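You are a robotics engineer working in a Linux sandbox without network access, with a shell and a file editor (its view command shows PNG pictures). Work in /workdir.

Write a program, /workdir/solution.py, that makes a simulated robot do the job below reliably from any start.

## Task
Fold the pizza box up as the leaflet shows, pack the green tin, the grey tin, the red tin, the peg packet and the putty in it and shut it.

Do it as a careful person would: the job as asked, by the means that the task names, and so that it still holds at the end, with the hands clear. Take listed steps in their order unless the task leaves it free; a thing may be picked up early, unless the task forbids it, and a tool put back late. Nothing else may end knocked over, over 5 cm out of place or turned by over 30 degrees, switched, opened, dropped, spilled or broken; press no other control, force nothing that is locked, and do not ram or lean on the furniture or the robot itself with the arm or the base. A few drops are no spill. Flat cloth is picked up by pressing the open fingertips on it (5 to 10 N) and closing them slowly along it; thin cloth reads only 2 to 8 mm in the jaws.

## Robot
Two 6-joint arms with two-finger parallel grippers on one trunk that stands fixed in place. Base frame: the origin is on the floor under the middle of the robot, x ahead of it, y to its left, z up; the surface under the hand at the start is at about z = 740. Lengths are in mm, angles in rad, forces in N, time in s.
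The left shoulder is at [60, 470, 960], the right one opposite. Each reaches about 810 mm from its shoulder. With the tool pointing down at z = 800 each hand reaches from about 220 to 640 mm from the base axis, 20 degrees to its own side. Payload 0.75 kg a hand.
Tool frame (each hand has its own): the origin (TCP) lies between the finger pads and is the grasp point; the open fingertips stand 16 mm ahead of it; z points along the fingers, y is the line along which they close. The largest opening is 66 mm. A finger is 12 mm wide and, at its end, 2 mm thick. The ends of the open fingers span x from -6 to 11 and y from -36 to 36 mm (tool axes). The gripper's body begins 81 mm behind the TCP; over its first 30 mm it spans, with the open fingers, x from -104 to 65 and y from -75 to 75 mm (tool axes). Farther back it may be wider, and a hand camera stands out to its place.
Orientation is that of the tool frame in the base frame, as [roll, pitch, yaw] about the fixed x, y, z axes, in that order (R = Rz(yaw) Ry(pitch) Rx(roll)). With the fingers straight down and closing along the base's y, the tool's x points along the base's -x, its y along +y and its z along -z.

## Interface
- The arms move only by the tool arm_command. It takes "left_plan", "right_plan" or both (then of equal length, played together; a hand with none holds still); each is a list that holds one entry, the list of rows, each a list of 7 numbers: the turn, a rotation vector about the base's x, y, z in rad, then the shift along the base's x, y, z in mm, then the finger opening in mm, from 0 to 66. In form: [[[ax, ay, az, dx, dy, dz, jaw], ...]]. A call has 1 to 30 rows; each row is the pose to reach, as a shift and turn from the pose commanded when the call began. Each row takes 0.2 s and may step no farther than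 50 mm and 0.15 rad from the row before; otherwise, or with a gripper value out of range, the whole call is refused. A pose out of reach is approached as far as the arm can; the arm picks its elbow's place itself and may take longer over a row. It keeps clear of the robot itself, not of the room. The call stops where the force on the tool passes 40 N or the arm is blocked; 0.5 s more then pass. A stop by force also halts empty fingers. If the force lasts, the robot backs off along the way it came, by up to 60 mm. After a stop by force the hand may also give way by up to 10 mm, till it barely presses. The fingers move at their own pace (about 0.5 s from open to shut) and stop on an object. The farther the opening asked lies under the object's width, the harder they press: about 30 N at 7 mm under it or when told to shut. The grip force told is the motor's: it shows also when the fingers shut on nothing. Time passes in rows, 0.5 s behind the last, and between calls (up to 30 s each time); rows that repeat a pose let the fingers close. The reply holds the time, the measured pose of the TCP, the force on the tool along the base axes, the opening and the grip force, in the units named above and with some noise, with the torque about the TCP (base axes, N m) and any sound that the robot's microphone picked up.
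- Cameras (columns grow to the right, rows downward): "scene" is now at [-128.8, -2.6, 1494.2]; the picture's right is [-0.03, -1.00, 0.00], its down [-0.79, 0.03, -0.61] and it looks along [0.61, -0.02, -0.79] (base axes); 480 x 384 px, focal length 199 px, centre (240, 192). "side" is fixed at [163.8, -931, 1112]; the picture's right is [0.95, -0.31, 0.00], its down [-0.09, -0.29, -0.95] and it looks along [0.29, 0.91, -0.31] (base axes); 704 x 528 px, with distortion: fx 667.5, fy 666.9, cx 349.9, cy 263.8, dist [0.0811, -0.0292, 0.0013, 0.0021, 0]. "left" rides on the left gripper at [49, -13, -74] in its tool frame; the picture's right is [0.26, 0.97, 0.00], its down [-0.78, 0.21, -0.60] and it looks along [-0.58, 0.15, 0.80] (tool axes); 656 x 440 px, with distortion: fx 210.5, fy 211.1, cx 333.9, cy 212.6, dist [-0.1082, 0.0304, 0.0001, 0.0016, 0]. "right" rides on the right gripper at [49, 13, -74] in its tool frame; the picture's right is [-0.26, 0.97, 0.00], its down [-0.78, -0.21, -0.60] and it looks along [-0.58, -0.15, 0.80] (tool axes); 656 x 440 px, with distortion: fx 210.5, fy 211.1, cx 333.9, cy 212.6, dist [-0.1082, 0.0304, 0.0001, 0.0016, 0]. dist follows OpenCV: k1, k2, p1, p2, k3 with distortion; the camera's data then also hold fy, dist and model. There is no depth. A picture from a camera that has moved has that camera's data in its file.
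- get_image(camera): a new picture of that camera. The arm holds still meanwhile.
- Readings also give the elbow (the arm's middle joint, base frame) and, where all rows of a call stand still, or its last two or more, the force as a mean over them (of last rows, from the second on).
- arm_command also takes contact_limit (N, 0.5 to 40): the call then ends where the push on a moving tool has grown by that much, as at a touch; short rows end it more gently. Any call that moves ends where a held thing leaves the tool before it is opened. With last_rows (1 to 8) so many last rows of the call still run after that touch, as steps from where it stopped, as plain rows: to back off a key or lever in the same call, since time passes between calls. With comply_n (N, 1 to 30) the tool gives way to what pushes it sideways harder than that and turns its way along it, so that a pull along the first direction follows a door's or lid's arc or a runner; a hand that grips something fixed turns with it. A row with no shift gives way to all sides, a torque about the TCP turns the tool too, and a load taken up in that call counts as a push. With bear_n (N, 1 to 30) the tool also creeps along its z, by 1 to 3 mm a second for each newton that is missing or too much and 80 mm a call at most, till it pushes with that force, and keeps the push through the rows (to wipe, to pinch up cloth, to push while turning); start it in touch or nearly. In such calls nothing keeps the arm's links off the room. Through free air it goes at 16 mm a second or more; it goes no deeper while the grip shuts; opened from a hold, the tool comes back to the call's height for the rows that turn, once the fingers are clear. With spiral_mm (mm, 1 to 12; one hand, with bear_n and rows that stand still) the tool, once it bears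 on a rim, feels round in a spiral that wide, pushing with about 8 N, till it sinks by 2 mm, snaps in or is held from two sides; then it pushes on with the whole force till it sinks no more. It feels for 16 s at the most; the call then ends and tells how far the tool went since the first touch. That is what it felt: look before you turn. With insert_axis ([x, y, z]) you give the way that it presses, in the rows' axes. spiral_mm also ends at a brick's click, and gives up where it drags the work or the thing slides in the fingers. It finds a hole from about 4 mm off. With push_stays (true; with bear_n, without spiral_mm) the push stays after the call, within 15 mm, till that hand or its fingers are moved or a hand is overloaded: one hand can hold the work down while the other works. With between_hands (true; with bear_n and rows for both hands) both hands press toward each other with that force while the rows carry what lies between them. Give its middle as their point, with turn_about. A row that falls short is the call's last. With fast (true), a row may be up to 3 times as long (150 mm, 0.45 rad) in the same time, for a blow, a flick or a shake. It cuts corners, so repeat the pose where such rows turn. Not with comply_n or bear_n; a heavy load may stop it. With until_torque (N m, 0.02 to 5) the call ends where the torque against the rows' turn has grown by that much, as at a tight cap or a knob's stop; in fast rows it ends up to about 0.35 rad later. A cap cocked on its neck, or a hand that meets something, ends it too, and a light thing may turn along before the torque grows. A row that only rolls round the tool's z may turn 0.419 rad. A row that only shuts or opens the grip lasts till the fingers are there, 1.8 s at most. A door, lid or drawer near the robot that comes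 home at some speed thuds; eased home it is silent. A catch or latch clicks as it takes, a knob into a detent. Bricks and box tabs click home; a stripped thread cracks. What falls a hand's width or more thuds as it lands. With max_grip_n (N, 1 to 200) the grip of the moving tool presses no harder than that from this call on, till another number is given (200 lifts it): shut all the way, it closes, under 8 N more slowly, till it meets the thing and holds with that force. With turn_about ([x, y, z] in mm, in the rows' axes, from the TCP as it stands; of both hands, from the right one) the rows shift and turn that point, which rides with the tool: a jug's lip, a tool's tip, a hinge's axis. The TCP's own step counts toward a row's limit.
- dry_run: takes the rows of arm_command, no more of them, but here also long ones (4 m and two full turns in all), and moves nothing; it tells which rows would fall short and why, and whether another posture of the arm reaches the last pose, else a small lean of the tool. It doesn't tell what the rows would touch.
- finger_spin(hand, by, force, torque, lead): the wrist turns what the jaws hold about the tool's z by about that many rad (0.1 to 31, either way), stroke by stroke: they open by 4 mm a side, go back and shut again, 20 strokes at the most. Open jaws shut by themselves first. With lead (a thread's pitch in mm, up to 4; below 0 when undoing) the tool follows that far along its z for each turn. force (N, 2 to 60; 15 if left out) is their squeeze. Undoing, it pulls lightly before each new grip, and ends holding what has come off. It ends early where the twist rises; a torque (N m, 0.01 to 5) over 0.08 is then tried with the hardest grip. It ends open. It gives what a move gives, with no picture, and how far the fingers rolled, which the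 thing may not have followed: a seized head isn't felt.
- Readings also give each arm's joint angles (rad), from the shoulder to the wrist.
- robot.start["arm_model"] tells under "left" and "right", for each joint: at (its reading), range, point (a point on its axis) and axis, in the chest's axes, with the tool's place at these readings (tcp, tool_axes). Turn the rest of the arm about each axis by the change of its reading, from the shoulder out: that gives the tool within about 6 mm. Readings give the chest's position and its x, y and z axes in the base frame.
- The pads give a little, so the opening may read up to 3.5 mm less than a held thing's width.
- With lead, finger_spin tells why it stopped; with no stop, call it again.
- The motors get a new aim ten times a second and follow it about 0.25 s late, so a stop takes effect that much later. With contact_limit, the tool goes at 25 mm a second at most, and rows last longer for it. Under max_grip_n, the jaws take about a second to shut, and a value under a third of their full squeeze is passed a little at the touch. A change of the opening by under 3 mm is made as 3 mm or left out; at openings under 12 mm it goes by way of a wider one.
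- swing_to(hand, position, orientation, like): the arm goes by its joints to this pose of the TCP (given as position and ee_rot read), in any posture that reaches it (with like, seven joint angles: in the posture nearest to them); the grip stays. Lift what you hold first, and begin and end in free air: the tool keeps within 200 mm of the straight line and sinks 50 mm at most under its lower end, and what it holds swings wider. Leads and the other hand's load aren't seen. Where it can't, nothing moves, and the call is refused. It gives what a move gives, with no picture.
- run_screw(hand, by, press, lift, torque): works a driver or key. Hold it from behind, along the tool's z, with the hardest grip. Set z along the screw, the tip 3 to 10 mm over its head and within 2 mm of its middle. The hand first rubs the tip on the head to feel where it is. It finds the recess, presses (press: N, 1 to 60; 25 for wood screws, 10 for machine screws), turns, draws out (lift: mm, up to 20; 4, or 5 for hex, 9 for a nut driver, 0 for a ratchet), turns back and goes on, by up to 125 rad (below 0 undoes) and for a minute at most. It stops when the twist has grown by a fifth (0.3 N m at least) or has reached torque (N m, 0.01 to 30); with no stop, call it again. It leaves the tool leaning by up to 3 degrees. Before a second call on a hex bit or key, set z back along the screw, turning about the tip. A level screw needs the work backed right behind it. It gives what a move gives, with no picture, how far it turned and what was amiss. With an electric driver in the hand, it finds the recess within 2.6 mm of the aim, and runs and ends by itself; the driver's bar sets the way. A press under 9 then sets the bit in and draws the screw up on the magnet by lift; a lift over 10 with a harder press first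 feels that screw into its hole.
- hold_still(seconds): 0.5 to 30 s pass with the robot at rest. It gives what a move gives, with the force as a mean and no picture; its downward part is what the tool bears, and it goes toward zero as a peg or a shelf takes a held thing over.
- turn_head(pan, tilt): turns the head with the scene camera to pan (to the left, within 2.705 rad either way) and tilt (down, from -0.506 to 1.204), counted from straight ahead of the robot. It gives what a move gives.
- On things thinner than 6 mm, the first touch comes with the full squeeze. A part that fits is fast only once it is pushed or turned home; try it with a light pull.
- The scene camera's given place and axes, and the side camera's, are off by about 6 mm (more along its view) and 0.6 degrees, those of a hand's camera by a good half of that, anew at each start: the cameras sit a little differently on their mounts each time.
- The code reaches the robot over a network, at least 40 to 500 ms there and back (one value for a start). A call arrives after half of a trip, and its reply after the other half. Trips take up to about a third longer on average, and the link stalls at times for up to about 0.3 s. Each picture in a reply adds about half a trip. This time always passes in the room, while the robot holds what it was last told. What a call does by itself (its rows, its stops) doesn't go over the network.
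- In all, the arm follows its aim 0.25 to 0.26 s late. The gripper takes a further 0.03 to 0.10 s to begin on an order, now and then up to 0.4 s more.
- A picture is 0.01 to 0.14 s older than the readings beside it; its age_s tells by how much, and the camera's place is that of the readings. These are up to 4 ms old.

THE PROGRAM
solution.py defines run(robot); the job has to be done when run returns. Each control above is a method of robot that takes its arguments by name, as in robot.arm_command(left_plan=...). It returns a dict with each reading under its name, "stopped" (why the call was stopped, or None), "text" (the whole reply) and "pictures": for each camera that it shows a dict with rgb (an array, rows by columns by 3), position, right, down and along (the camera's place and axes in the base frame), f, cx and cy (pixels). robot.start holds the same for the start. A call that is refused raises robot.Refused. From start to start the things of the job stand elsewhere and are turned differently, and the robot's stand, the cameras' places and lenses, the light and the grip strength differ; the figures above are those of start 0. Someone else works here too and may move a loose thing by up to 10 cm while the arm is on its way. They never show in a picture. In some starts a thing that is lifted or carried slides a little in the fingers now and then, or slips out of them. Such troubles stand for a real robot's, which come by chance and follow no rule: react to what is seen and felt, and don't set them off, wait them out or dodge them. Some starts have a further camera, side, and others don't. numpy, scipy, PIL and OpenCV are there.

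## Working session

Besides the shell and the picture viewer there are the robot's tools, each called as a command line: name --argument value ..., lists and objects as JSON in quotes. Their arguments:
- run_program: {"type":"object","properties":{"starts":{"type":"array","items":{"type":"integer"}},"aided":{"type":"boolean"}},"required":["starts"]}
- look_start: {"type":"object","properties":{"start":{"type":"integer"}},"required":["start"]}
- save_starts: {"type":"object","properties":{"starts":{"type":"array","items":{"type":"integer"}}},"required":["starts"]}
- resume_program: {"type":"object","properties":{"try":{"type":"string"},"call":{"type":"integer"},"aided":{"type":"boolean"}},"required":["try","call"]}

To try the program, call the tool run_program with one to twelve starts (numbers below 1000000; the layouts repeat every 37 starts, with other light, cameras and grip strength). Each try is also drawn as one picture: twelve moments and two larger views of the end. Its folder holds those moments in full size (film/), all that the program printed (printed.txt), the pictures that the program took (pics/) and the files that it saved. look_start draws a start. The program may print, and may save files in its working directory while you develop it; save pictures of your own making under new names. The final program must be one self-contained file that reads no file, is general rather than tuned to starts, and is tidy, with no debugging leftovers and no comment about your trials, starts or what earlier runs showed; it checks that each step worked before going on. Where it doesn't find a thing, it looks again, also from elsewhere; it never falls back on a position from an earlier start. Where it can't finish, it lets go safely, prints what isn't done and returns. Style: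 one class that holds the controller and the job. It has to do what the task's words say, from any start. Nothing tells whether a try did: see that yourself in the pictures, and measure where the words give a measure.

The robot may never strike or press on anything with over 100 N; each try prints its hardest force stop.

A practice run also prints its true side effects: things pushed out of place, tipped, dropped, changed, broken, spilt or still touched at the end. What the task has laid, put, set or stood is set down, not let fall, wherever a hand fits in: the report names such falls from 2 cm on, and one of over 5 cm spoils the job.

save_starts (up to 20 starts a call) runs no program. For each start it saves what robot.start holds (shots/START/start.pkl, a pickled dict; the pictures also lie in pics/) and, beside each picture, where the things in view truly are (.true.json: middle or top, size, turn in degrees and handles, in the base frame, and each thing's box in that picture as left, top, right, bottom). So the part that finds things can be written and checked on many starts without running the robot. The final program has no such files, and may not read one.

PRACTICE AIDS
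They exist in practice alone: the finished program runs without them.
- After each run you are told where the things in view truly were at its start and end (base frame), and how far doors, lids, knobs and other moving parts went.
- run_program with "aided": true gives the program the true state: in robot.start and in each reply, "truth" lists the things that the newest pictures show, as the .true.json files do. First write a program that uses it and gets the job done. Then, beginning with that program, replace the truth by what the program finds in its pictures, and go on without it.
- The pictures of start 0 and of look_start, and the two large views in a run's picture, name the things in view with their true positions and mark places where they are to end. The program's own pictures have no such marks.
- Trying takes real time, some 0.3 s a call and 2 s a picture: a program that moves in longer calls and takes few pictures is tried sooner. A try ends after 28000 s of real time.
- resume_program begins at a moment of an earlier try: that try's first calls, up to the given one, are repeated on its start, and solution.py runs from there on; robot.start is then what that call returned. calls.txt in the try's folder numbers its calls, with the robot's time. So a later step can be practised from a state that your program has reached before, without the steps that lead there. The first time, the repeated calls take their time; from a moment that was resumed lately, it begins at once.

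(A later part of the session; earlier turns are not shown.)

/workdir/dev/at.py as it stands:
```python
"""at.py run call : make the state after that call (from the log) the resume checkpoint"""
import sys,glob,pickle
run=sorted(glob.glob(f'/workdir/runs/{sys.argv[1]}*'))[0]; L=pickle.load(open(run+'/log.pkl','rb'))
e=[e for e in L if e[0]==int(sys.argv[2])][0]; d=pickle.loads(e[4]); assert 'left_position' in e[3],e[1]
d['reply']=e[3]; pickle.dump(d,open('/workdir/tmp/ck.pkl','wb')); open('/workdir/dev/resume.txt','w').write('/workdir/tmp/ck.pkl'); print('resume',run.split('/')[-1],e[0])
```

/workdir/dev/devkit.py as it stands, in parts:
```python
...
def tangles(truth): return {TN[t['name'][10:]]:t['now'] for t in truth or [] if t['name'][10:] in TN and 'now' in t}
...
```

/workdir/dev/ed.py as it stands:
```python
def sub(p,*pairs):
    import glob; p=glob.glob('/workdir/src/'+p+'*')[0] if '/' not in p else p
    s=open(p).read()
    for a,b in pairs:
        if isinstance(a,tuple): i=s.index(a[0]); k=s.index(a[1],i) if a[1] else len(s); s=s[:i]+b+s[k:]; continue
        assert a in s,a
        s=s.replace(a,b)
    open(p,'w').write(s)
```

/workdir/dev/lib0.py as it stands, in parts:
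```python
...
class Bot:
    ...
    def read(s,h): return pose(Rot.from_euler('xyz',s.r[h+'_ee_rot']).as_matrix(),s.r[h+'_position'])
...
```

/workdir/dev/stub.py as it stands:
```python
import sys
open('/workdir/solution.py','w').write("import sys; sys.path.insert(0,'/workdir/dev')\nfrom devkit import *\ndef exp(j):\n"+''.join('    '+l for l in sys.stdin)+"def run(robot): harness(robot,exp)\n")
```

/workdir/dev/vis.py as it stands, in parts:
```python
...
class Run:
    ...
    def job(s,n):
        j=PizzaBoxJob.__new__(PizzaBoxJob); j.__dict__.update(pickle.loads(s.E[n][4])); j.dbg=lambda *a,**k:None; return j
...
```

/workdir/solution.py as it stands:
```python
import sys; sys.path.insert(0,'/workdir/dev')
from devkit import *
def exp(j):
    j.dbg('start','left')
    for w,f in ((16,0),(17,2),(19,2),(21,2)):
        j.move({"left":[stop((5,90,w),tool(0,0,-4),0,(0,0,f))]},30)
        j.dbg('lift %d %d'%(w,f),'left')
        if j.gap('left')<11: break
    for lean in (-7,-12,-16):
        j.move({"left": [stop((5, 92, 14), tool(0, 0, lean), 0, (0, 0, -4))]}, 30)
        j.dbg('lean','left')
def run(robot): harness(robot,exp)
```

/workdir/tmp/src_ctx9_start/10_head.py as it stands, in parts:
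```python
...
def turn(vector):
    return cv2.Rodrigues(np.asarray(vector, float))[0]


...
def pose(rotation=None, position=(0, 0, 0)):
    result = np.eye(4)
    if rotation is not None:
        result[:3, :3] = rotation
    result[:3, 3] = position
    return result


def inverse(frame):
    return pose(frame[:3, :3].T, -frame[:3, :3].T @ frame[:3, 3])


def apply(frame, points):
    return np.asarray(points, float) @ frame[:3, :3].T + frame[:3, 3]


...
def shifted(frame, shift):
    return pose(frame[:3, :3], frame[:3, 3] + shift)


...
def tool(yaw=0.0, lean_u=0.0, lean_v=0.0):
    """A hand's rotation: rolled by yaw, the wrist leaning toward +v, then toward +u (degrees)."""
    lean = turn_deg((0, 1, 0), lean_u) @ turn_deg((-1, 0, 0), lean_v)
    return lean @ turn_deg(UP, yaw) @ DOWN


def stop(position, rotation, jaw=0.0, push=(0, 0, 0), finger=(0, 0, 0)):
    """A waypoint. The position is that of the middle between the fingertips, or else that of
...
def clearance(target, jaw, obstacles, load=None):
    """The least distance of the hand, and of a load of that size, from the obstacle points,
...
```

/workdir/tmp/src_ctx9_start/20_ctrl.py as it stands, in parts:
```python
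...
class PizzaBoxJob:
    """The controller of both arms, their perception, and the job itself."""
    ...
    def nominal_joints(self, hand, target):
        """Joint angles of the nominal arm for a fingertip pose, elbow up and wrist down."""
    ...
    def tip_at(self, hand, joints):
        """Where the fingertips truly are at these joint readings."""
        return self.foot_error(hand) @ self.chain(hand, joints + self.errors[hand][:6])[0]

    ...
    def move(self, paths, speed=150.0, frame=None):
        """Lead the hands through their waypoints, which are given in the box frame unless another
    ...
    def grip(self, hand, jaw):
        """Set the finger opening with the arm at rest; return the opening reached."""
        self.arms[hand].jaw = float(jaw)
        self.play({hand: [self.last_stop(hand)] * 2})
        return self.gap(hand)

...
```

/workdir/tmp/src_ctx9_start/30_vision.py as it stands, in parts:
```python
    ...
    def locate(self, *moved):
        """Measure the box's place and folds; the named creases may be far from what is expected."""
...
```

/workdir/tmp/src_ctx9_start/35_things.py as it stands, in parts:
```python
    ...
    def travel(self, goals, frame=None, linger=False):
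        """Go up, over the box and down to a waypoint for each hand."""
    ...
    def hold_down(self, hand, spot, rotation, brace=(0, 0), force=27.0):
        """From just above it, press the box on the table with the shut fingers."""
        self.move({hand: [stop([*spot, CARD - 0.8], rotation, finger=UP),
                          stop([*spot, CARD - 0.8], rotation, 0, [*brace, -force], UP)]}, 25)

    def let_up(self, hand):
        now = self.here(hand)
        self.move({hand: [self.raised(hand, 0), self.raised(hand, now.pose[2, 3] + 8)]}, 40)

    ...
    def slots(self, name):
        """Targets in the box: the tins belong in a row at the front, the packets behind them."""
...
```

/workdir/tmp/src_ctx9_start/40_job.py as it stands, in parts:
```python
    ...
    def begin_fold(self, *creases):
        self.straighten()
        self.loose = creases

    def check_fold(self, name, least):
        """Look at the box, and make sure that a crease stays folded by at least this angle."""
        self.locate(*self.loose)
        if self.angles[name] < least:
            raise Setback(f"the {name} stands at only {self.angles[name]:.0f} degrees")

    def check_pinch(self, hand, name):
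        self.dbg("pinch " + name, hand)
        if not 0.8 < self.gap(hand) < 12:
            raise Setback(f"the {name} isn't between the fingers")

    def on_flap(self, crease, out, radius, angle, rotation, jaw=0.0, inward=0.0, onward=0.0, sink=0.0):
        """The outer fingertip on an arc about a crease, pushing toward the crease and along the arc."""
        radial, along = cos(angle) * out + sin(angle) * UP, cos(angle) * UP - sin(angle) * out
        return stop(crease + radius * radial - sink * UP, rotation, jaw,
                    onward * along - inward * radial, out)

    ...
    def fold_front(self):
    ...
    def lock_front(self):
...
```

```bash
cd /workdir && ./py <<'E'
from ed import sub
sub('40',(("    def fold_front(self):","    def lock_front(self):"),'''    def fold_front(self):
        """Raise the front wall and fold its inner wall over the ears, down into the box."""
        holder, spot = tool(0, -5, -38), (-25, -40)
        creased = self.angles["top"] > 30
        self.begin_fold("front")
        self.travel({"right": stop([*spot, 10], holder, finger=UP),
                     "left": self.astride(148, 28, 35) if creased else self.on_front(120, 0, sink=-9, lean=8)})
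        self.hold_down("right", spot, holder, (0, 2), 26)
        if creased:
            for way in ((125, 30, 35), (112, 35, 33), (100, 40, 30), (101, 45, 0, 42)):
                self.move({"left": [self.astride(*way)]}, 40)
                self.dbg("astride", "left")
        else:
            self.lift_front()
            self.crease_front()
        self.move({"left": [self.pliers(64, 34, 52), self.pliers(68, 27, 42),
                            stop((FRONT_U, 86, 15), tool(0, 0, -4), 39, -4 * UP)]}, 30)
        self.dbg("pliers", "left")
        self.sounds = []
        self.seat_tabs()
        self.let_up("right")
        self.angles.update(front=90, top=80, inner=100)
        self.check_fold("front", 80)

    def on_front(self, radius, angle, inward=0.0, onward=0.0, sink=0.5, lean=35):
        """The outer fingertip on an arc about the foot of the front wall."""
        return self.on_flap((FRONT_U, WALL_V, 0), FRONT, radius, angle, tool(0, 0, lean), 40, inward, onward, sink)

    def astride(self, v, w, lean, jaw=64):
        """The open hand astride the front wall, placed by the fingertip outside the box."""
        return stop((FRONT_U, v, w), tool(0, 0, lean), jaw, finger=FRONT)

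    def pliers(self, v, w, jaw, lean=-6):
        """The open hand astride the front wall, with a fingertip pressing on the inner wall."""
        return stop((FRONT_U, v, w), tool(0, 0, lean), jaw, (0, -1.5 * (jaw > 50), -5), -FRONT)

    def lift_front(self):
        """Pry the front up by its edge, get a fingertip under it and crease its foot."""
        arc = self.on_front
        meet = [arc(119, 0, 0, -1, lean=8), arc(110, 0, 3, -1.5, lean=8), arc(110, 0, 6, -1.5, lean=8)]
        self.move({"left": meet}, 20)
        self.move({"left": [arc(109, 7, 8, 1.2, 0, 8), arc(108, 16, 8, 2, 0, 8), arc(116, 15, lean=8),
                            arc(122, 10, lean=8), arc(119, 0, sink=-4, lean=8)]}, 50)
        self.move({"left": meet}, 20)
        self.dbg("under", "left")
        self.move({"left": [arc(*way) for way in (
            (109, 3, 5, 0.5, 0, 25), (108, 9, 5, 1, 0, 35), (107, 20, 5, 2.5, 1, 35),
            (106, 33, 4, 3.5, 1, 33), (106, 45, 3, 2.5, 1, 30), (106, 60, 2, 2, 1, 28),
            (104, 75, 1, 2, 1, 26), (103, 88, 0, 2, 1, 26))]}, 50)
        self.dbg("90", "left")
        self.move({"left": [arc(107, 70), arc(110, 50), arc(112, 32), arc(125, 28)]}, 70)
        self.dbg("rest", "left")

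    def crease_front(self):
        """Pinch the inner wall and crease it, stand the front upright and bend it over the ears."""
        def held(wall, inner, jaw=0.0, reach=35):
            first, second = (cos(angle) * FRONT + sin(angle) * UP for angle in (wall, inner))
            position = (FRONT_U, WALL_V, CARD / 2) + WALL_H * first + reach * second
            return stop(position, tool(0, 0, 90 - inner), jaw)

        def over(angle, jaw, onward):
            return self.on_flap((FRONT_U, EAR_V, WALL_H + CARD / 2), FRONT, 33, 90 + angle,
                                tool(0, 0, angle / 5), jaw, 0, onward)
        self.move({"left": [held(35, 44, 50, 72), held(35, 44, 50)]}, 60)
        if self.grip("left", 0) < 0.8:  # a fingertip can catch in the gap beside the table
            self.goal = np.maximum(self.goal - (3, 12, 0), WORK_PLACE - (9, 36, 0))
        self.check_pinch("left", "inner wall")
        self.move({"left": [held(45, inner) for inner in (65, 85, 102)]}, 60)
        self.dbg("creased", "left")
        self.move({"left": [held(wall, 102) for wall in (60, 75, 89)]}, 50)
        self.dbg("up", "left")
        for angle, force in ((15, 1), (35, 3), (60, 5), (85, 5)):
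            self.move({"left": [over(angle, 30, force)]}, 40)
            self.dbg("over %d" % angle, "left")
        self.move({"left": [over(85, 0, 5), self.pliers(58, 57, 0, -7), self.pliers(58, 57, 64, -7)]}, 30)
        self.dbg("open", "left")
        self.move({"left": [self.pliers(59, 45, 60)]}, 30)

    def seat_tabs(self):
        """Squeeze the double wall, lifting it where the tabs jam on the floor. Then lean the
        hand, so that one finger draws the tabs down into their slots."""
        self.grip("left", 0)
        for height in (17, 20, 23):
            if self.gap("left") > 11:
                self.dbg("jammed", "left")
                self.move({"left": [stop((FRONT_U, 90, height), tool(0, 0, -4), 0, 2 * UP)]}, 30)
        for lean in (-7, -12, -16):
            self.dbg("squeezed", "left")
            if self.sounds.count("click") < 2:
                self.move({"left": [stop((FRONT_U, 92, 14), tool(0, 0, lean), 0, -4 * UP)]}, 30)
        self.grip("left", 30)
        self.move({"left": [stop((FRONT_U, EAR_V, w), tool(), jaw) for w, jaw in ((15, 34), (80, OPEN), (110, OPEN))]}, 60)

'''),("stop((5, 90, 18), tool(), 39)","stop((FRONT_U, 90, 18), tool(), 39)"),("(FRONT_U, 86, 15)","(FRONT_U, 86, 16)"))
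sub('10',("SPRING_BACK = 0.6","FRONT = np.array([0.0, 1.0, 0.0])\nFRONT_U = 5.0  # where the left hand works on the front wall\nSPRING_BACK = 0.6"))
E
python3 dev/at.py 064_start48 201; python3 - <<'E'
import pickle
L=pickle.load(open('/workdir/runs/064_start48/log.pkl','rb'))
for e in L[196:212]: print(e[0],e[1], {k:round(v) for k,v in pickle.loads(e[4])['angles'].items() if k in('front','top','inner')})
E
python3 dev/stub.py <<'E'
j.locate('front')
job(j,6,7,2)
E
```

```text
resume 064_start48 201
197 arm_command {'front': 5, 'top': 0, 'inner': 0}
198 arm_command {'front': 5, 'top': 0, 'inner': 0}
199 arm_command {'front': 5, 'top': 0, 'inner': 0}
200 arm_command {'front': 5, 'top': 0, 'inner': 0}
201 arm_command {'front': 90, 'top': 80, 'inner': 100}
202 get_image {'front': 90, 'top': 80, 'inner': 100}
203 get_image {'front': 90, 'top': 80, 'inner': 100}
204 arm_command {'front': 54, 'top': 78, 'inner': 100}
205 arm_command {'front': 54, 'top': 78, 'inner': 100}
206 arm_command {'front': 54, 'top': 78, 'inner': 100}
207 arm_command {'front': 54, 'top': 78, 'inner': 100}
208 get_image {'front': 54, 'top': 78, 'inner': 100}
209 get_image {'front': 54, 'top': 78, 'inner': 100}
210 arm_command {'front': 53, 'top': 77, 'inner': 100}
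211 arm_command {'front': 53, 'top': 77, 'inner': 100}
212 arm_command {'front': 53, 'top': 77, 'inner': 100}
```

resume_program --try "064_start48" --call 201 --aided true

```text
start 48: the program ran to its end; ended at 553 s after 25 calls; force stops 0; side effects: none; picture: runs/066_start48/film.png
truly, at the start (base frame, mm): pizza box middle [328.0, 127.0, 741.0], turned 165.0 degrees; green tin middle [499.0, 35.0, 752.0], turned 11.0 degrees; pizza box inside top [327.0, 126.0, 743.0], turned 165.0 degrees; grey tin middle [699.0, 255.0, 752.0], turned -141.0 degrees; red tin middle [552.0, 82.0, 752.0], turned -176.0 degrees; peg packet middle [603.0, 234.0, 749.0], turned 98.0 degrees; putty middle [473.0, -82.0, 750.0], turned 82.0 degrees; anchor locker middle [507.0, 420.0, 747.0], turned -90.0 degrees; small gun middle [445.0, 446.0, 747.0], turned -90.0 degrees; small gun middle [395.0, 446.0, 747.0], turned -90.0 degrees; pizza box inner wall middle [375.0, 304.0, 741.0], turned to -0.0 degrees (shut 90.0, open 0.0); radome middle [507.0, 475.0, 751.0], turned -90.0 degrees; pizza box wall top middle [368.0, 275.0, 741.0], turned to -0.0 degrees (shut 90.0, open 0.0); small gun middle [345.0, 446.0, 747.0], turned -90.0 degrees; pizza box left front ear middle [474.0, 215.0, 741.0], turned to -0.0 degrees (shut 90.0, open 0.0); pizza box front wall middle [360.0, 246.0, 741.0], turned to -0.0 degrees (shut 90.0, open 0.0)
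truly, at the end (base frame, mm): pizza box middle [388.0, -25.0, 742.0], turned -180.0 degrees; green tin middle [568.0, 95.0, 752.0], turned 42.0 degrees; pizza box inside top [388.0, -27.0, 743.0], turned -180.0 degrees; grey tin middle [699.0, 255.0, 752.0], turned -141.0 degrees; red tin middle [567.0, 171.0, 752.0], turned -117.0 degrees; peg packet middle [603.0, 234.0, 749.0], turned 98.0 degrees; putty middle [571.0, -214.0, 750.0], turned 60.0 degrees; pizza box wall top middle [388.0, 68.0, 795.0], turned to 89.5 degrees (shut 90.0, open 0.0); pizza box inner wall middle [388.0, 64.0, 768.0], turned to 89.8 degrees (shut 90.0, open 0.0); pizza box front wall middle [388.0, 72.0, 768.0], turned to 89.5 degrees (shut 90.0, open 0.0); pizza box left side middle [480.0, -25.0, 768.0], turned to 89.2 degrees (shut 90.0, open 0.0); pizza box right side middle [296.0, -25.0, 768.0], turned to 89.2 degrees (shut 90.0, open 0.0); pizza box lid middle [388.0, -267.0, 741.0], turned to 0.0 degrees (shut 90.0, open 0.0); pizza box back wall middle [388.0, -148.0, 742.0], turned to -0.1 degrees (shut 90.0, open 0.0); pizza box lid flap middle [389.0, -380.0, 742.0], turned to 0.3 degrees (shut 90.0, open 0.0); pizza box right back ear middle [293.0, -148.0, 768.0], turned to -7.7 degrees (shut 90.0, open 0.0)
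truly, parts that move: pizza box inner wall turns from 90 (shut) to 0 (open) degrees: -0 at the start, -0 to 110.9 on the way, 89.8 at the end; pizza box wall top turns from 90 (shut) to 0 (open) degrees: -0 at the start, -0 to 89.5 on the way, 89.5 at the end; pizza box left front ear turns from 90 (shut) to 0 (open) degrees: -0 at the start, -0 to 90 on the way, 89.6 at the end; pizza box front wall turns from 90 (shut) to 0 (open) degrees: -0 at the start, -0 to 90.6 on the way, 89.5 at the end; pizza box back wall turns from 90 (shut) to 0 (open) degrees: 0.2 at the start, -0.1 to 0.3 on the way, -0.1 at the end; pizza box right side turns from 90 (shut) to 0 (open) degrees: 89.1 at the start, 85.5 to 89.2 on the way, 89.2 at the end; pizza box right back ear turns from 90 (shut) to 0 (open) degrees: -7.7 at the start, -7.7 to -7.7 on the way, -7.7 at the end; pizza box left side turns from 90 (shut) to 0 (open) degrees: 89.2 at the start, 87.2 to 89.2 on the way, 89.2 at the end
```

```bash
cd /workdir && ./o | cut -c1-200
```

```text
== /workdir/runs/066_start48
[204] fit 0.83 [394.8 -24.8  -0.3] err [0.7 0.7 0.2] inner=100(63) top=78(50) front=54(52) NFE=95(88) FFE=99(88)
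== STEP 6 the front wall
[207] astride L [ 5.8 98.7 46.5] e[ 0.8 -0.1 -1.9] g66 f[-5  4  2] | FFE=88 FS=87 NFE=88 NS=86 box=388 -25 741 y0 t0 front=52 inner=63 top=50
[208] astride L [ 6.9 87.8 51.1] e[ 1.9  2.6 -1.4] g66 f[-6  6  1] | front=59
[209] astride L [ 7.3 77.2 53.1] e[ 2.3  4.9 -2.9] g66 f[-6  8  1] | front=76 inner=61
[210] astride L [ 7.  81.7 44.7] e[ 2.   1.7 -0.3] g42 f[-6  8  1] | FFE=89 NFE=89 NS=87 front=83 inner=68 top=52
[211] pliers L [ 1.8 85.5 10.7] e[-3.2 -0.5 -5.3] g40 f[ 2 -4  2] | FS=89 NS=89 front=88 inner=86 top=68
[212] squeezed L [ 1.3 92.1  9. ] e[-3.7  6.1 -7. ] g9 f[-2  3  5] | FFE=90 NFE=90 front=90 inner=111 top=69
[213] squeezed L [ 1.3 92.3  8.9] e[-3.7  0.3 -5.1] g9 f[-5  7  2] | inner=109 top=71
  ** call 214 heard click, click
[214] squeezed L [ 1.4 93.9  8.5] e[-3.6  1.9 -5.5] g13 f[-10  14   1] | front=91 inner=101 top=80
[220] fit 0.89 [394.6 -27.2  -0.2] err [ 0.5 -1.6  0.2] front=94(90) NFE=95(90) FFE=99(90)
CHECKPOINT 6 call 221 t 537.7 real 68
== STEP 7 locking the front wall
[224] pressed L [ 0.1 91.4 56. ] e[ 0.1 -0.8  1. ] g66 f[ 2  0 30] | inner=90 top=89
CHECKPOINT 7 call 226 t 553.4 real 93
FINISHED
real 93
```

```bash
cd /workdir && cat dev/vis.py; cat > tmp/col.py <<'E'
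from vis import *
import glob,re
for d in sorted(glob.glob('runs/06[24]_start*')):
    L=pickle.load(open(d+'/log.pkl','rb')); txt=open(d+'/out.txt').read()
    ns=[int(n) for n in re.findall(r'\[(\d+)\] lifted',txt)]+[int(n) for n in re.findall(r'call (\d+) stopped: stopped in row [678] \(left hand\): the force',txt)]
    for e in L:
        if e[0] in ns:
            j=PizzaBoxJob.__new__(PizzaBoxJob); j.__dict__.update(pickle.loads(e[4])); j.reply=e[3]
            B=inverse(j.box()); R=j.tip('right'); Lf=j.tip('left')
            pts=[]
            for b in np.vstack([FINGER_BOXES,BODY_BOXES]):
                for s in(1,-1):
                    g=np.stack(np.meshgrid(np.linspace(b[0],b[1],6),s*np.linspace(b[2],b[3],4),np.linspace(b[4],b[5],6)),-1).reshape(-1,3); pts.append(g)
            pts=apply(Lf,np.vstack(pts))
            print(d[5:],e[0],'STOP' if e[3]['stopped'] else '    ','R',apply(B,R[:3,3]),'L',apply(B,Lf[:3,3]),'clear %.1f'%clearance(shifted(R,100*UP),j.gap('right'),pts+100*UP),'fL',e[3]['left_wrist_force'],'fR',e[3]['right_wrist_force'])
E
./py tmp/col.py
```

```text
"""helpers to reload views + job state from a run"""
import sys; sys.path.insert(0,'/workdir/dev')
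from devkit import *
import devkit
class Run:
    def __init__(s,pat):
        s.d=sorted(glob.glob(f'/workdir/runs/{pat}'))[0]; s.L=pickle.load(open(s.d+'/log.pkl','rb')); s.name=s.d.split('/')[-1]
        P=[e for e in s.L if e[1]=='get_image']; fs=sorted(glob.glob(s.d+'/pics/*.png'),key=lambda f:int(os.path.basename(f).split('_')[0]))[-len(P):]
        s.P={e[0]:(e,f) for e,f in zip(P,fs)}; s.E={e[0]:e for e in s.L}
    def job(s,n):
        j=PizzaBoxJob.__new__(PizzaBoxJob); j.__dict__.update(pickle.loads(s.E[n][4])); j.dbg=lambda *a,**k:None; return j
    def view(s,n): e,f=s.P[n]; return s.job(n).make_view(e[2]['camera'],loadpic(f))
    def truth(s,n):
        K={}
        for e in s.L:
            if e[0]<=n: K.update({t['name']:t for t in e[3].get('truth') or []})
        return K
    def thing(s,n,name,j=None):
        t=s.truth(n)[name]; return devkit._tomine(j or s.job(n),[*t['centre'][:2],np.radians(t['yaw'])])
def sheet(ims,cols,W=1500):
    w=W//cols; ims=[cv2.resize(np.uint8(np.clip(i,0,255)),(w,w*ims[0].shape[0]//ims[0].shape[1]),interpolation=cv2.INTER_AREA) for i in ims]
    while len(ims)%cols: ims.append(ims[0]*0)
    cv2.imwrite('/workdir/tmp/a.png',np.vstack([np.hstack(ims[i:i+cols]) for i in range(0,len(ims),cols)])[:,:,::-1])
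062_start14 141      R [103.  -14.9  32.8] L [ 2.2 29.3  5.6] clear 35.0 fL [-5.1, -1.6, 26.1] fR [20.9, 1.2, -0.5]
062_start14 156      R [-104.9  -11.1   29.7] L [-1.2 32.2  5.4] clear 35.0 fL [12.7, -3.3, 27.4] fR [-19.8, -2.3, -1.6]
062_start15 78 STOP R [109.5 -12.6  11.6] L [ 5.3 31.1  7.2] clear 35.0 fL [1.1, 0.8, 0.6] fR [-7.9, -4.3, 2.8]
062_start15 82      R [ 99.6 -13.8  31.3] L [ 2.3 31.6  4.8] clear 35.0 fL [-5.4, -0.2, 25.2] fR [22.3, 3.1, -0.4]
062_start15 97      R [-105.1  -11.9   27.5] L [-0.3 32.3  4.2] clear 35.0 fL [14.2, -7.1, 25.6] fR [-21.0, -2.5, -1.8]
062_start16 114      R [103.4 -14.5  34.6] L [ 1.8 30.2  5.5] clear 35.0 fL [-9.3, 4.2, 30.0] fR [21.6, 1.7, 1.4]
062_start16 129      R [-105.3  -11.1   29.1] L [-0.8 32.5  5.6] clear 35.0 fL [8.7, -0.5, 27.1] fR [-20.6, -5.3, -2.2]
062_start17 69      R [100.9 -13.   35.7] L [ 1.7 30.   4.7] clear 35.0 fL [-2.6, -4.5, 25.1] fR [22.7, 3.7, 0.5]
062_start17 84      R [-101.   -13.2   30.6] L [-0.7 33.1  4.9] clear 35.0 fL [11.1, -2.2, 25.4] fR [-18.0, -3.9, -2.1]
062_start18 94      R [103.  -13.7  33.4] L [ 1.5 31.5  4.6] clear 35.0 fL [-4.9, -2.1, 27.0] fR [20.8, 2.4, -0.3]
062_start18 109      R [-42.4 -30.3  42.4] L [ 0.6 33.5  4.6] clear 35.0 fL [13.3, -4.1, 26.1] fR [-0.2, 0.2, -4.0]
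062_start18 112      R [-41.1 -32.   41.9] L [ 1.7 34.3  4.6] clear 35.0 fL [11.9, -3.5, 26.0] fR [0.7, 0.7, -4.3]
062_start18 115 STOP R [-99.2 -14.5   9.8] L [ 4.6 35.5  6.9] clear 35.0 fL [0.6, 1.0, 1.5] fR [-0.4, 0.1, 0.4]
062_start18 119      R [-36.9 -35.3  40.9] L [ 0.9 33.9  4.9] clear 35.0 fL [5.8, 0.9, 22.2] fR [-1.0, 0.3, -4.4]
062_start18 145      R [-99.9 -12.3  31.9] L [ 0.6 35.8  4.6] clear 35.0 fL [5.7, 2.9, 26.2] fR [-19.1, -4.8, -0.3]
062_start19 103      R [101.3 -13.4  35.2] L [ 3.4 30.9  5.6] clear 35.0 fL [-5.7, 0.6, 26.2] fR [22.2, 3.4, 0.8]
062_start19 118      R [-104.3  -12.2   30.7] L [-0.1 33.   5.4] clear 35.0 fL [6.9, 0.6, 26.4] fR [-20.4, -4.6, -1.7]
062_start2 61      R [101.8 -13.5  33.9] L [ 2.9 33.4  5.3] clear 35.0 fL [-5.1, -2.2, 26.1] fR [21.2, 1.6, -0.5]
062_start2 76      R [-103.5  -12.3   29.4] L [ 3.4 34.   5. ] clear 35.0 fL [8.0, 0.5, 24.7] fR [-19.4, -3.7, -2.6]
062_start37 98 STOP R [108.  -11.7   8.3] L [ 4.5 31.3  7.1] clear 35.0 fL [1.1, -0.3, 1.1] fR [-6.2, -5.9, 2.7]
062_start37 102      R [42.3 22.6 17.9] L [ 4.  31.6  4.9] clear 0.0 fL [-4.3, -1.4, 22.2] fR [8.7, 6.3, -4.1]
062_start37 105 STOP R [105.8 -12.1   7.5] L [ 3.2 31.3  5.8] clear 35.0 fL [0.6, 0.7, 1.9] fR [-7.3, -5.2, 2.0]
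062_start37 109      R [38.2 22.2 15.4] L [ 3.1 30.8  4.9] clear 0.0 fL [-3.1, -1.0, 18.5] fR [8.6, 6.2, -4.1]
062_start37 112      R [33.6 22.8 13.3] L [-0.7 31.1  4.8] clear 0.0 fL [-5.8, 2.6, 24.2] fR [6.4, 7.4, -3.5]
062_start37 132      R [100.2 -13.4  35.2] L [ 1.4 31.1  4.6] clear 35.0 fL [-6.5, 0.2, 29.1] fR [20.4, 0.5, 0.3]
062_start37 157      R [-44.6 -27.3  40.7] L [-0.3 32.8  4.8] clear 35.0 fL [6.8, -1.1, 21.4] fR [-0.8, 0.5, -3.3]
062_start37 160      R [-93.2 -15.9  28.5] L [ 3.  36.7  4.7] clear 35.0 fL [6.7, 1.2, 22.6] fR [-18.2, -3.3, -3.3]
062_start38 86      R [102.1 -14.   33.1] L [ 0.5 30.7  4.5] clear 35.0 fL [-6.4, -1.9, 25.3] fR [19.9, 1.3, -0.9]
062_start38 101 STOP R [-108.3  -11.5    8.1] L [-2.1 30.9  6.5] clear 35.0 fL [0.3, 0.5, 0.9] fR [1.2, 0.9, 1.2]
062_start38 105      R [-45.2 -27.5  41. ] L [-1.9 31.5  4.8] clear 35.0 fL [8.5, -2.5, 21.6] fR [-0.2, 0.4, -4.0]
062_start38 108      R [-38.9 -31.7  39.5] L [ 2.8 35.4  4.7] clear 35.0 fL [8.1, -0.8, 22.9] fR [-0.3, -0.2, -3.1]
062_start38 111      R [-32.3 -36.   39.3] L [ 5.5 37.8  4.7] clear 35.0 fL [10.5, -0.3, 22.5] fR [-0.4, -0.4, -3.6]
062_start38 137      R [-101.   -13.4   30.9] L [ 0.4 34.3  4.3] clear 35.0 fL [7.4, 1.5, 26.4] fR [-18.8, -4.8, -1.5]
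062_start40 93      R [104.3 -13.8  35. ] L [ 2.4 31.   4.5] clear 35.0 fL [-4.5, -3.1, 26.6] fR [21.2, 1.5, 0.1]
062_start40 108      R [-102.3  -10.6   32.2] L [-0.7 33.4  4.4] clear 35.0 fL [11.3, -1.5, 26.8] fR [-20.2, -4.3, -1.0]
062_start6 104      R [102.4 -13.2  34.5] L [ 2.9 30.   4.8] clear 35.0 fL [-4.6, -2.2, 26.6] fR [21.5, 0.9, -0.1]
062_start6 119      R [-104.1  -10.3   31.5] L [-0.1 32.9  4.8] clear 35.0 fL [11.6, -4.1, 24.3] fR [-19.8, -2.7, -0.5]
062_start8 91 STOP R [109.4 -11.4  10.3] L [ 2.6 32.3  5.6] clear 35.0 fL [-1.3, 1.3, -0.2] fR [-4.5, -3.5, 1.9]
062_start8 95      R [41.2 22.9 16.6] L [ 2.6 31.1  5.2] clear 0.0 fL [-6.4, 0.3, 22.8] fR [7.4, 7.6, -4.2]
062_start8 98 STOP R [106.5 -12.6  12.6] L [ 1.7 31.1  5.1] clear 35.0 fL [0.1, 1.0, 2.3] fR [-8.1, -5.8, 1.9]
062_start8 102      R [37.5 22.7 14.3] L [ 2.9 31.5  5.3] clear 0.0 fL [-3.6, -1.3, 20.3] fR [8.0, 7.5, -3.1]
062_start8 105      R [ 96.8 -18.4  21.2] L [-1.7 30.2  5.3] clear 35.0 fL [-9.0, 1.8, 26.3] fR [24.8, 2.7, -4.2]
062_start8 125      R [102.4 -12.5  35.3] L [ 2.2 31.3  5.3] clear 35.0 fL [-6.2, 0.3, 28.0] fR [20.1, -0.1, 0.1]
062_start8 146      R [-102.5  -11.5   30.5] L [ 0.5 34.3  5.3] clear 35.0 fL [7.7, 1.1, 25.7] fR [-19.3, -4.3, -1.9]
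064_start14 108 STOP R [111.  -12.3   9.6] L [ 6.1 30.5  8.3] clear 35.0 fL [0.6, -2.0, 0.8] fR [-8.3, -5.4, 3.1]
064_start14 112      R [37.2 22.  15.4] L [ 4.3 32.1  5.6] clear 0.0 fL [-4.2, -1.5, 24.5] fR [8.6, 7.2, -3.4]
064_start14 122      R [103.  -13.5  37.9] L [ 1.7 30.7  5.2] clear 35.0 fL [-7.9, -0.8, 31.1] fR [20.0, -0.3, 2.2]
064_start14 137      R [-104.8  -11.4   30.3] L [-2.  29.9  5.3] clear 35.0 fL [12.0, -2.9, 26.9] fR [-22.0, -3.2, -0.8]
064_start17 74 STOP R [108.4 -12.7  10.6] L [ 3.8 30.   6.6] clear 35.0 fL [0.1, 0.7, 0.3] fR [-9.0, -5.3, 2.7]
064_start17 78      R [37.3 22.  13.9] L [ 3.6 31.1  4.6] clear 0.0 fL [-4.9, -3.8, 24.9] fR [8.1, 8.5, -5.0]
064_start17 88 STOP R [109.3 -12.8   9.1] L [ 4.2 30.6  6.5] clear 35.0 fL [-0.4, 1.0, 0.8] fR [-9.6, -6.1, 3.4]
064_start17 92      R [36.3 20.8 13.6] L [ 4.2 31.2  4.6] clear 0.0 fL [-3.6, -4.4, 23.7] fR [8.3, 7.4, -4.6]
064_start17 102      R [101.8 -13.7  33.5] L [ 2.2 31.7  4.5] clear 35.0 fL [-7.5, -0.3, 28.6] fR [21.7, 2.2, -0.8]
064_start17 118      R [-106.6  -12.3   28.7] L [-1.2 32.   4.7] clear 35.0 fL [13.3, -4.4, 27.4] fR [-22.0, -4.0, -0.9]
064_start18 79      R [103.2 -14.   32.5] L [ 3.7 31.6  4.7] clear 35.0 fL [-7.9, -1.7, 29.3] fR [21.8, 2.6, -0.8]
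064_start18 94      R [-104.4  -11.4   29. ] L [-0.5 33.9  4.6] clear 35.0 fL [12.5, -2.5, 28.9] fR [-21.3, -4.3, -1.3]
064_start37 86 STOP R [106.2 -11.    9.3] L [ 3.3 30.2  7.2] clear 35.0 fL [1.2, -1.6, 0.3] fR [-6.7, -5.0, 1.9]
064_start37 90      R [36.8 22.6 14.3] L [ 2.9 31.   4.7] clear 0.0 fL [-6.9, -1.5, 25.3] fR [8.2, 7.5, -3.6]
064_start37 100 STOP R [109.3 -12.    8.2] L [ 5.  31.3  7.4] clear 35.0 fL [-0.5, 0.4, 1.7] fR [-6.4, -6.1, 3.1]
064_start37 104      R [34.9 21.  14.8] L [ 2.8 31.5  4.5] clear 0.0 fL [-7.2, -0.3, 27.6] fR [6.6, 4.8, -3.8]
064_start37 114      R [101.2 -13.5  34.6] L [ 2.  30.3  4.4] clear 35.0 fL [-7.4, 0.1, 29.5] fR [19.6, -1.2, 1.0]
064_start37 131      R [-39.5 -27.1  39. ] L [-3.5 31.4  4.4] clear 35.0 fL [8.6, -2.9, 28.0] fR [-0.1, 0.5, -4.0]
064_start37 147      R [-104.7  -12.2   28.6] L [ 0.2 33.8  4.1] clear 35.0 fL [8.0, 1.0, 27.9] fR [-21.7, -3.4, -1.2]
064_start41 84      R [103.7 -14.6  34.4] L [ 2.8 31.7  5.3] clear 35.0 fL [-6.7, -1.9, 30.9] fR [22.3, 2.5, 0.1]
064_start41 99      R [-104.3  -10.5   32.2] L [-0.3 33.3  5.5] clear 35.0 fL [12.2, -1.4, 28.4] fR [-21.3, -4.9, 0.4]
064_start42 109      R [105.4 -14.2  35.1] L [ 2.9 31.6  5.7] clear 35.0 fL [-6.8, -2.7, 31.1] fR [21.2, 1.1, -0.2]
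064_start42 124      R [-105.4  -10.5   28.9] L [-0.  33.8  5.7] clear 35.0 fL [12.2, -1.3, 27.4] fR [-21.8, -4.6, -1.8]
064_start44 97      R [102.2 -13.7  34.7] L [ 1.6 32.   4.8] clear 35.0 fL [-5.5, -3.1, 28.4] fR [22.5, 3.4, 1.1]
064_start44 112      R [-104.7  -11.6   29.5] L [-1.6 31.9  4.8] clear 35.0 fL [10.7, -2.0, 27.5] fR [-22.1, -4.5, -0.5]
064_start46 98      R [102.2 -14.6  35.8] L [ 1.4 31.1  4.2] clear 35.0 fL [-9.0, -0.2, 28.9] fR [22.6, 1.3, 1.9]
064_start46 113      R [-103.9  -12.8   28.5] L [-1.5 32.5  4. ] clear 35.0 fL [10.5, -1.3, 28.4] fR [-22.5, -4.0, -2.0]
064_start48 90 STOP R [110.8 -12.9  12.2] L [ 3.5 31.8  6.2] clear 35.0 fL [-1.9, 3.4, 0.1] fR [-5.5, -2.7, 2.2]
064_start48 94      R [37.  21.5 14.3] L [ 2.7 31.2  4.7] clear 0.0 fL [-7.6, 0.5, 28.0] fR [10.0, 9.7, -4.8]
064_start48 104      R [103.3 -14.6  35. ] L [ 3.4 30.4  4.7] clear 35.0 fL [-9.3, -0.1, 29.4] fR [20.8, 0.2, 0.4]
064_start48 119      R [-106.1  -12.3   27.9] L [-2.3 32.2  5.1] clear 35.0 fL [9.7, 0.5, 30.2] fR [-22.3, -3.2, -2.1]
064_start53 125      R [101.8 -14.3  35.3] L [ 3.4 31.   5. ] clear 35.0 fL [-7.4, -1.1, 29.6] fR [22.7, 2.0, 1.5]
064_start53 140      R [-104.7  -11.    29.6] L [ 0.3 32.1  5.1] clear 35.0 fL [14.5, -4.5, 26.5] fR [-23.2, -5.1, -0.1]
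```

```bash
cd /workdir && cat > tmp/shoot.py <<'E'
from vis import *
r=Run('064_start48')
for n in (104,119):
    e=r.E[n]; j=r.job(n-1); j2=r.job(n); B=inverse(j.box())
    o=j.arms['right'].command
    for k,row in enumerate(e[2]['right_plan'][0]):
        P=pose(turn(row[:3])@o[:3,:3],o[:3,3]+row[3:6])@pose(None,TIP)
        T=B@j.tip_at('right',j.nominal_joints('right',P))
        print(n,k+1,'mid',T[:3,3],'fingers',apply(T,[(0,33,0),(0,-33,0)]).ravel())
E
./py tmp/shoot.py; grep -h "lifted" runs/05[0-9]*/out.txt | awk '{print $3,$4,$5,$6,$7}' | tr -d '[]' | awk '{u=$2; if (u>90) a++; else if (u>0) b++; else if (u>-90) c++; else d++} END {print "far ok",a,"slip",b,"near ok",d,"slip",c}'
```

```text
104 1 mid [77.4  8.   0.5] fingers [ 44.9  10.7   5.2 110.    5.4  -4.2]
104 2 mid [67.9 12.5 -0.9] fingers [ 35.4  14.7   4.1 100.5  10.4  -5.9]
104 3 mid [58.4 16.9 -2.2] fingers [25.8 18.5  3.1 90.9 15.2 -7.6]
104 4 mid [48.8 21.  -3.6] fingers [16.3 22.1  2.  81.3 19.9 -9.2]
104 5 mid [39.1 24.9 -4.9] fingers [  6.7  25.5   1.   71.6  24.4 -10.8]
104 6 mid [43.7 31.5 22.4] fingers [11.1 31.8 27.4 76.3 31.1 17.4]
104 7 mid [43.2 33.7 31. ] fingers [10.6 33.9 35.9 75.9 33.4 26.1]
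104 8 mid [41.5 33.  34.2] fingers [ 8.8 33.3 39.1 74.1 32.8 29.3]
104 9 mid [39.7 32.4 37.4] fingers [ 7.1 32.6 42.4 72.3 32.2 32.4]
104 10 mid [38.2 30.2 38.6] fingers [ 5.6 30.5 43.6 70.8 29.8 33.6]
104 11 mid [36.5 27.8 39.8] fingers [ 3.9 28.2 44.9 69.1 27.4 34.7]
119 1 mid [-73.4 -10.   27. ] fingers [-105.9  -12.2   21.7  -40.9   -7.7   32.3]
119 2 mid [-64.1 -12.2  28.8] fingers [-96.6 -13.8  23.2 -31.6 -10.5  34.4]
119 3 mid [-54.8 -14.6  30.7] fingers [-87.2 -15.6  24.8 -22.3 -13.5  36.6]
119 4 mid [-45.5 -17.2  32.6] fingers [-77.9 -17.6  26.3 -13.1 -16.7  38.8]
119 5 mid [-36.2 -19.9  34.5] fingers [-68.6 -19.7  28.   -3.9 -20.1  41. ]
119 6 mid [-34.3 -18.8  42.4] fingers [-66.7 -18.3  36.   -1.9 -19.3  48.7]
119 7 mid [-31.5 -17.8  50.4] fingers [-63.8 -17.1  43.9   0.9 -18.5  57. ]
119 8 mid [-30.6 -18.3  54.2] fingers [-63.  -17.7  47.7   1.7 -19.   60.7]
119 9 mid [-29.8 -18.9  57.9] fingers [-62.2 -18.3  51.4   2.5 -19.5  64.5]
119 10 mid [-30.3 -19.9  59.8] fingers [-62.6 -19.4  53.4   2.1 -20.3  66.2]
119 11 mid [-30.7 -20.9  61.6] fingers [-63.1 -20.6  55.3   1.7 -21.1  67.8]
far ok 20 slip 4 near ok 19 slip 37
```

```bash
cd /workdir && cat > tmp/rest.py <<'E'
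from vis import *
import glob,re
out=[]
for d in sorted(glob.glob('runs/0[3456]*_start*')):
    if not os.path.exists(d+'/log.pkl') or not os.path.exists(d+'/out.txt'): continue
    txt=open(d+'/out.txt').read()
    ms=re.findall(r'\[(\d+)\] lifted R \[ *(-?[\d.]+)',txt)
    if not ms: continue
    E={e[0]:e for e in pickle.load(open(d+'/log.pkl','rb'))}
    src=open(d+'/built.py').read(); par=re.findall(r'self.pry_up\("right".*',src)
    s=''
    for n,u in ms:
        n=int(n); name='far side' if float(u)>0 else 'near side'
        g=lambda k: tangles(E[k][3].get('truth')).get(name,np.nan) if k in E else np.nan
        s+=' %s[%.1f>%.0f>%.1f]'%(name[0],g(n-1),g(n),g(n+1))
    print(d[5:],par[0][-16:] if par else '',s)
E
./py tmp/rest.py
```

```text
030_start2   f[0.1>8>7.5] f[7.5>39>15.7] n[0.2>4>4.3] n[4.5>31>10.5]
052_start1   f[0.1>5>5.1] f[5.1>38>14.6] n[0.2>0>0.0] n[0.2>0>0.0] n[0.2>0>0.0] n[0.4>0>0.0] n[0.3>0>0.0] n[0.3>0>0.0]
052_start12   f[0.0>8>7.6] f[7.6>41>17.0] n[0.2>3>2.9] n[3.0>32>10.6]
052_start16   f[0.1>11>11.1] f[11.1>43>18.1] n[0.2>5>4.7] n[5.2>35>12.9]
056_start0   f[0.0>34>12.2] n[0.4>24>7.7]
056_start1   f[0.2>32>11.0] n[0.4>24>6.0]
056_start2   f[0.1>34>11.5] n[0.1>22>7.8]
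056_start3   f[0.3>33>10.5] n[0.4>25>8.9]
056_start4   f[0.3>31>12.0] n[0.4>23>7.3]
056_start6   f[0.3>32>10.5] n[0.3>23>8.7]
056_start7   f[0.2>32>12.0] n[0.3>25>9.3]
058_start10 rc, 53, 19, 9.5)  f[0.1>34>10.8] n[0.0>0>0.0] n[0.1>26>8.5] n[7.6>47>40.5] n[84.5>84>84.5] n[84.5>84>84.5]
058_start11 rc, 53, 19, 9.5)  f[0.2>34>11.1] n[0.3>25>9.3] n[82.9>83>82.9] n[82.9>83>82.9]
058_start12 rc, 53, 19, 9.5)  f[0.1>35>11.9] n[0.2>29>11.7] n[83.2>83>83.2] n[83.2>83>83.2]
058_start13 rc, 53, 19, 9.5)  f[0.0>0>0.0] f[0.0>29>9.2] n[0.3>33>13.4] n[82.8>83>82.7] n[82.7>83>82.7]
058_start2 rc, 53, 19, 9.5)  f[0.1>34>12.2] n[0.1>22>8.1] n[83.3>83>83.3] n[83.3>83>83.3] n[83.3>83>83.3]
058_start5 rc, 53, 19, 9.5)  f[0.1>30>9.2] n[0.1>29>11.3] n[82.0>82>82.0]
058_start6 rc, 53, 19, 9.5)  f[0.1>33>10.4] n[0.2>30>11.3] n[80.8>81>80.8] n[80.8>81>80.8]
058_start7 rc, 53, 19, 9.5)  f[0.1>32>11.0] n[0.2>0>0.2] n[0.4>0>0.4] n[0.8>29>9.2] n[84.7>85>84.7] n[84.7>85>84.7]
058_start8 rc, 53, 19, 9.5)  f[0.1>32>10.5] n[0.1>24>8.7] n[83.6>84>83.6] n[83.6>84>83.6]
058_start9 rc, 53, 19, 9.5)  f[0.2>32>10.4] n[0.4>23>7.9] n[83.4>83>83.4] n[83.4>83>83.4] n[83.4>83>83.4] n[83.4>83>83.4]
059_start6 rc, 53, 19, 9.5)  n[80.8>81>80.8] n[80.8>81>80.8] n[80.8>81>80.8]
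062_start14 rc, 53, 19, 9.5)  f[0.2>31>10.9] n[0.4>26>10.1]
062_start15 rc, 53, 19, 9.5)  f[0.0>26>8.2] n[0.3>22>7.4]
062_start16 rc, 53, 19, 9.5)  f[0.1>33>11.0] n[0.3>25>6.5]
062_start17 rc, 53, 19, 9.5)  f[0.1>34>11.0] n[0.1>28>10.3]
062_start18 rc, 53, 19, 9.5)  f[0.2>31>10.9] n[0.2>0>0.0] n[0.3>1>0.9] n[1.1>1>1.1] n[1.3>29>11.2]
062_start19 rc, 53, 19, 9.5)  f[0.2>34>10.8] n[0.2>27>10.5]
062_start2 rc, 53, 19, 9.5)  f[0.1>31>10.5] n[0.5>24>7.3]
062_start37 rc, 53, 19, 9.5)  f[0.0>0>0.0] f[0.0>0>0.0] f[0.0>0>0.0] f[0.6>35>12.6] n[0.8>1>0.8] n[0.9>25>7.9]
062_start38 rc, 53, 19, 9.5)  f[0.1>31>10.5] n[0.6>1>0.5] n[0.7>0>0.5] n[0.5>0>0.0] n[0.0>27>10.6]
062_start40 rc, 53, 19, 9.5)  f[0.1>33>11.0] n[0.3>29>8.5]
062_start6 rc, 53, 19, 9.5)  f[0.1>32>10.6] n[0.3>27>11.0]
062_start8 rc, 53, 19, 9.5)  f[0.0>0>0.0] f[0.0>0>0.0] f[0.0>14>0.5] f[0.0>32>10.6] n[0.4>26>9.5]
064_start14 rc, 53, 21, 9.5)  f[0.0>0>0.0] f[0.0>38>12.1] n[0.4>27>7.5]
064_start17 rc, 53, 21, 9.5)  f[0.0>0>0.0] f[0.0>0>0.0] f[0.0>31>10.6] n[0.3>25>9.3]
064_start18 rc, 53, 21, 9.5)  f[0.2>30>10.8] n[0.5>25>9.4]
064_start37 rc, 53, 21, 9.5)  f[0.0>0>0.0] f[0.0>0>0.0] f[0.0>34>11.0] n[0.3>0>0.3] n[0.4>26>9.8]
064_start41 rc, 53, 21, 9.5)  f[0.2>32>10.5] n[0.3>28>7.1]
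064_start42 rc, 53, 21, 9.5)  f[0.2>32>10.9] n[0.2>24>9.0]
064_start44 rc, 53, 21, 9.5)  f[0.1>33>10.9] n[0.2>26>10.0]
064_start46 rc, 53, 21, 9.5)  f[0.2>35>11.1] n[0.3>25>9.8]
064_start48 rc, 53, 21, 9.5)  f[0.0>0>0.0] f[0.0>33>10.2] n[0.4>24>8.5]
064_start53 rc, 53, 21, 9.5)  f[0.0>34>11.2] n[0.2>27>9.5]
```

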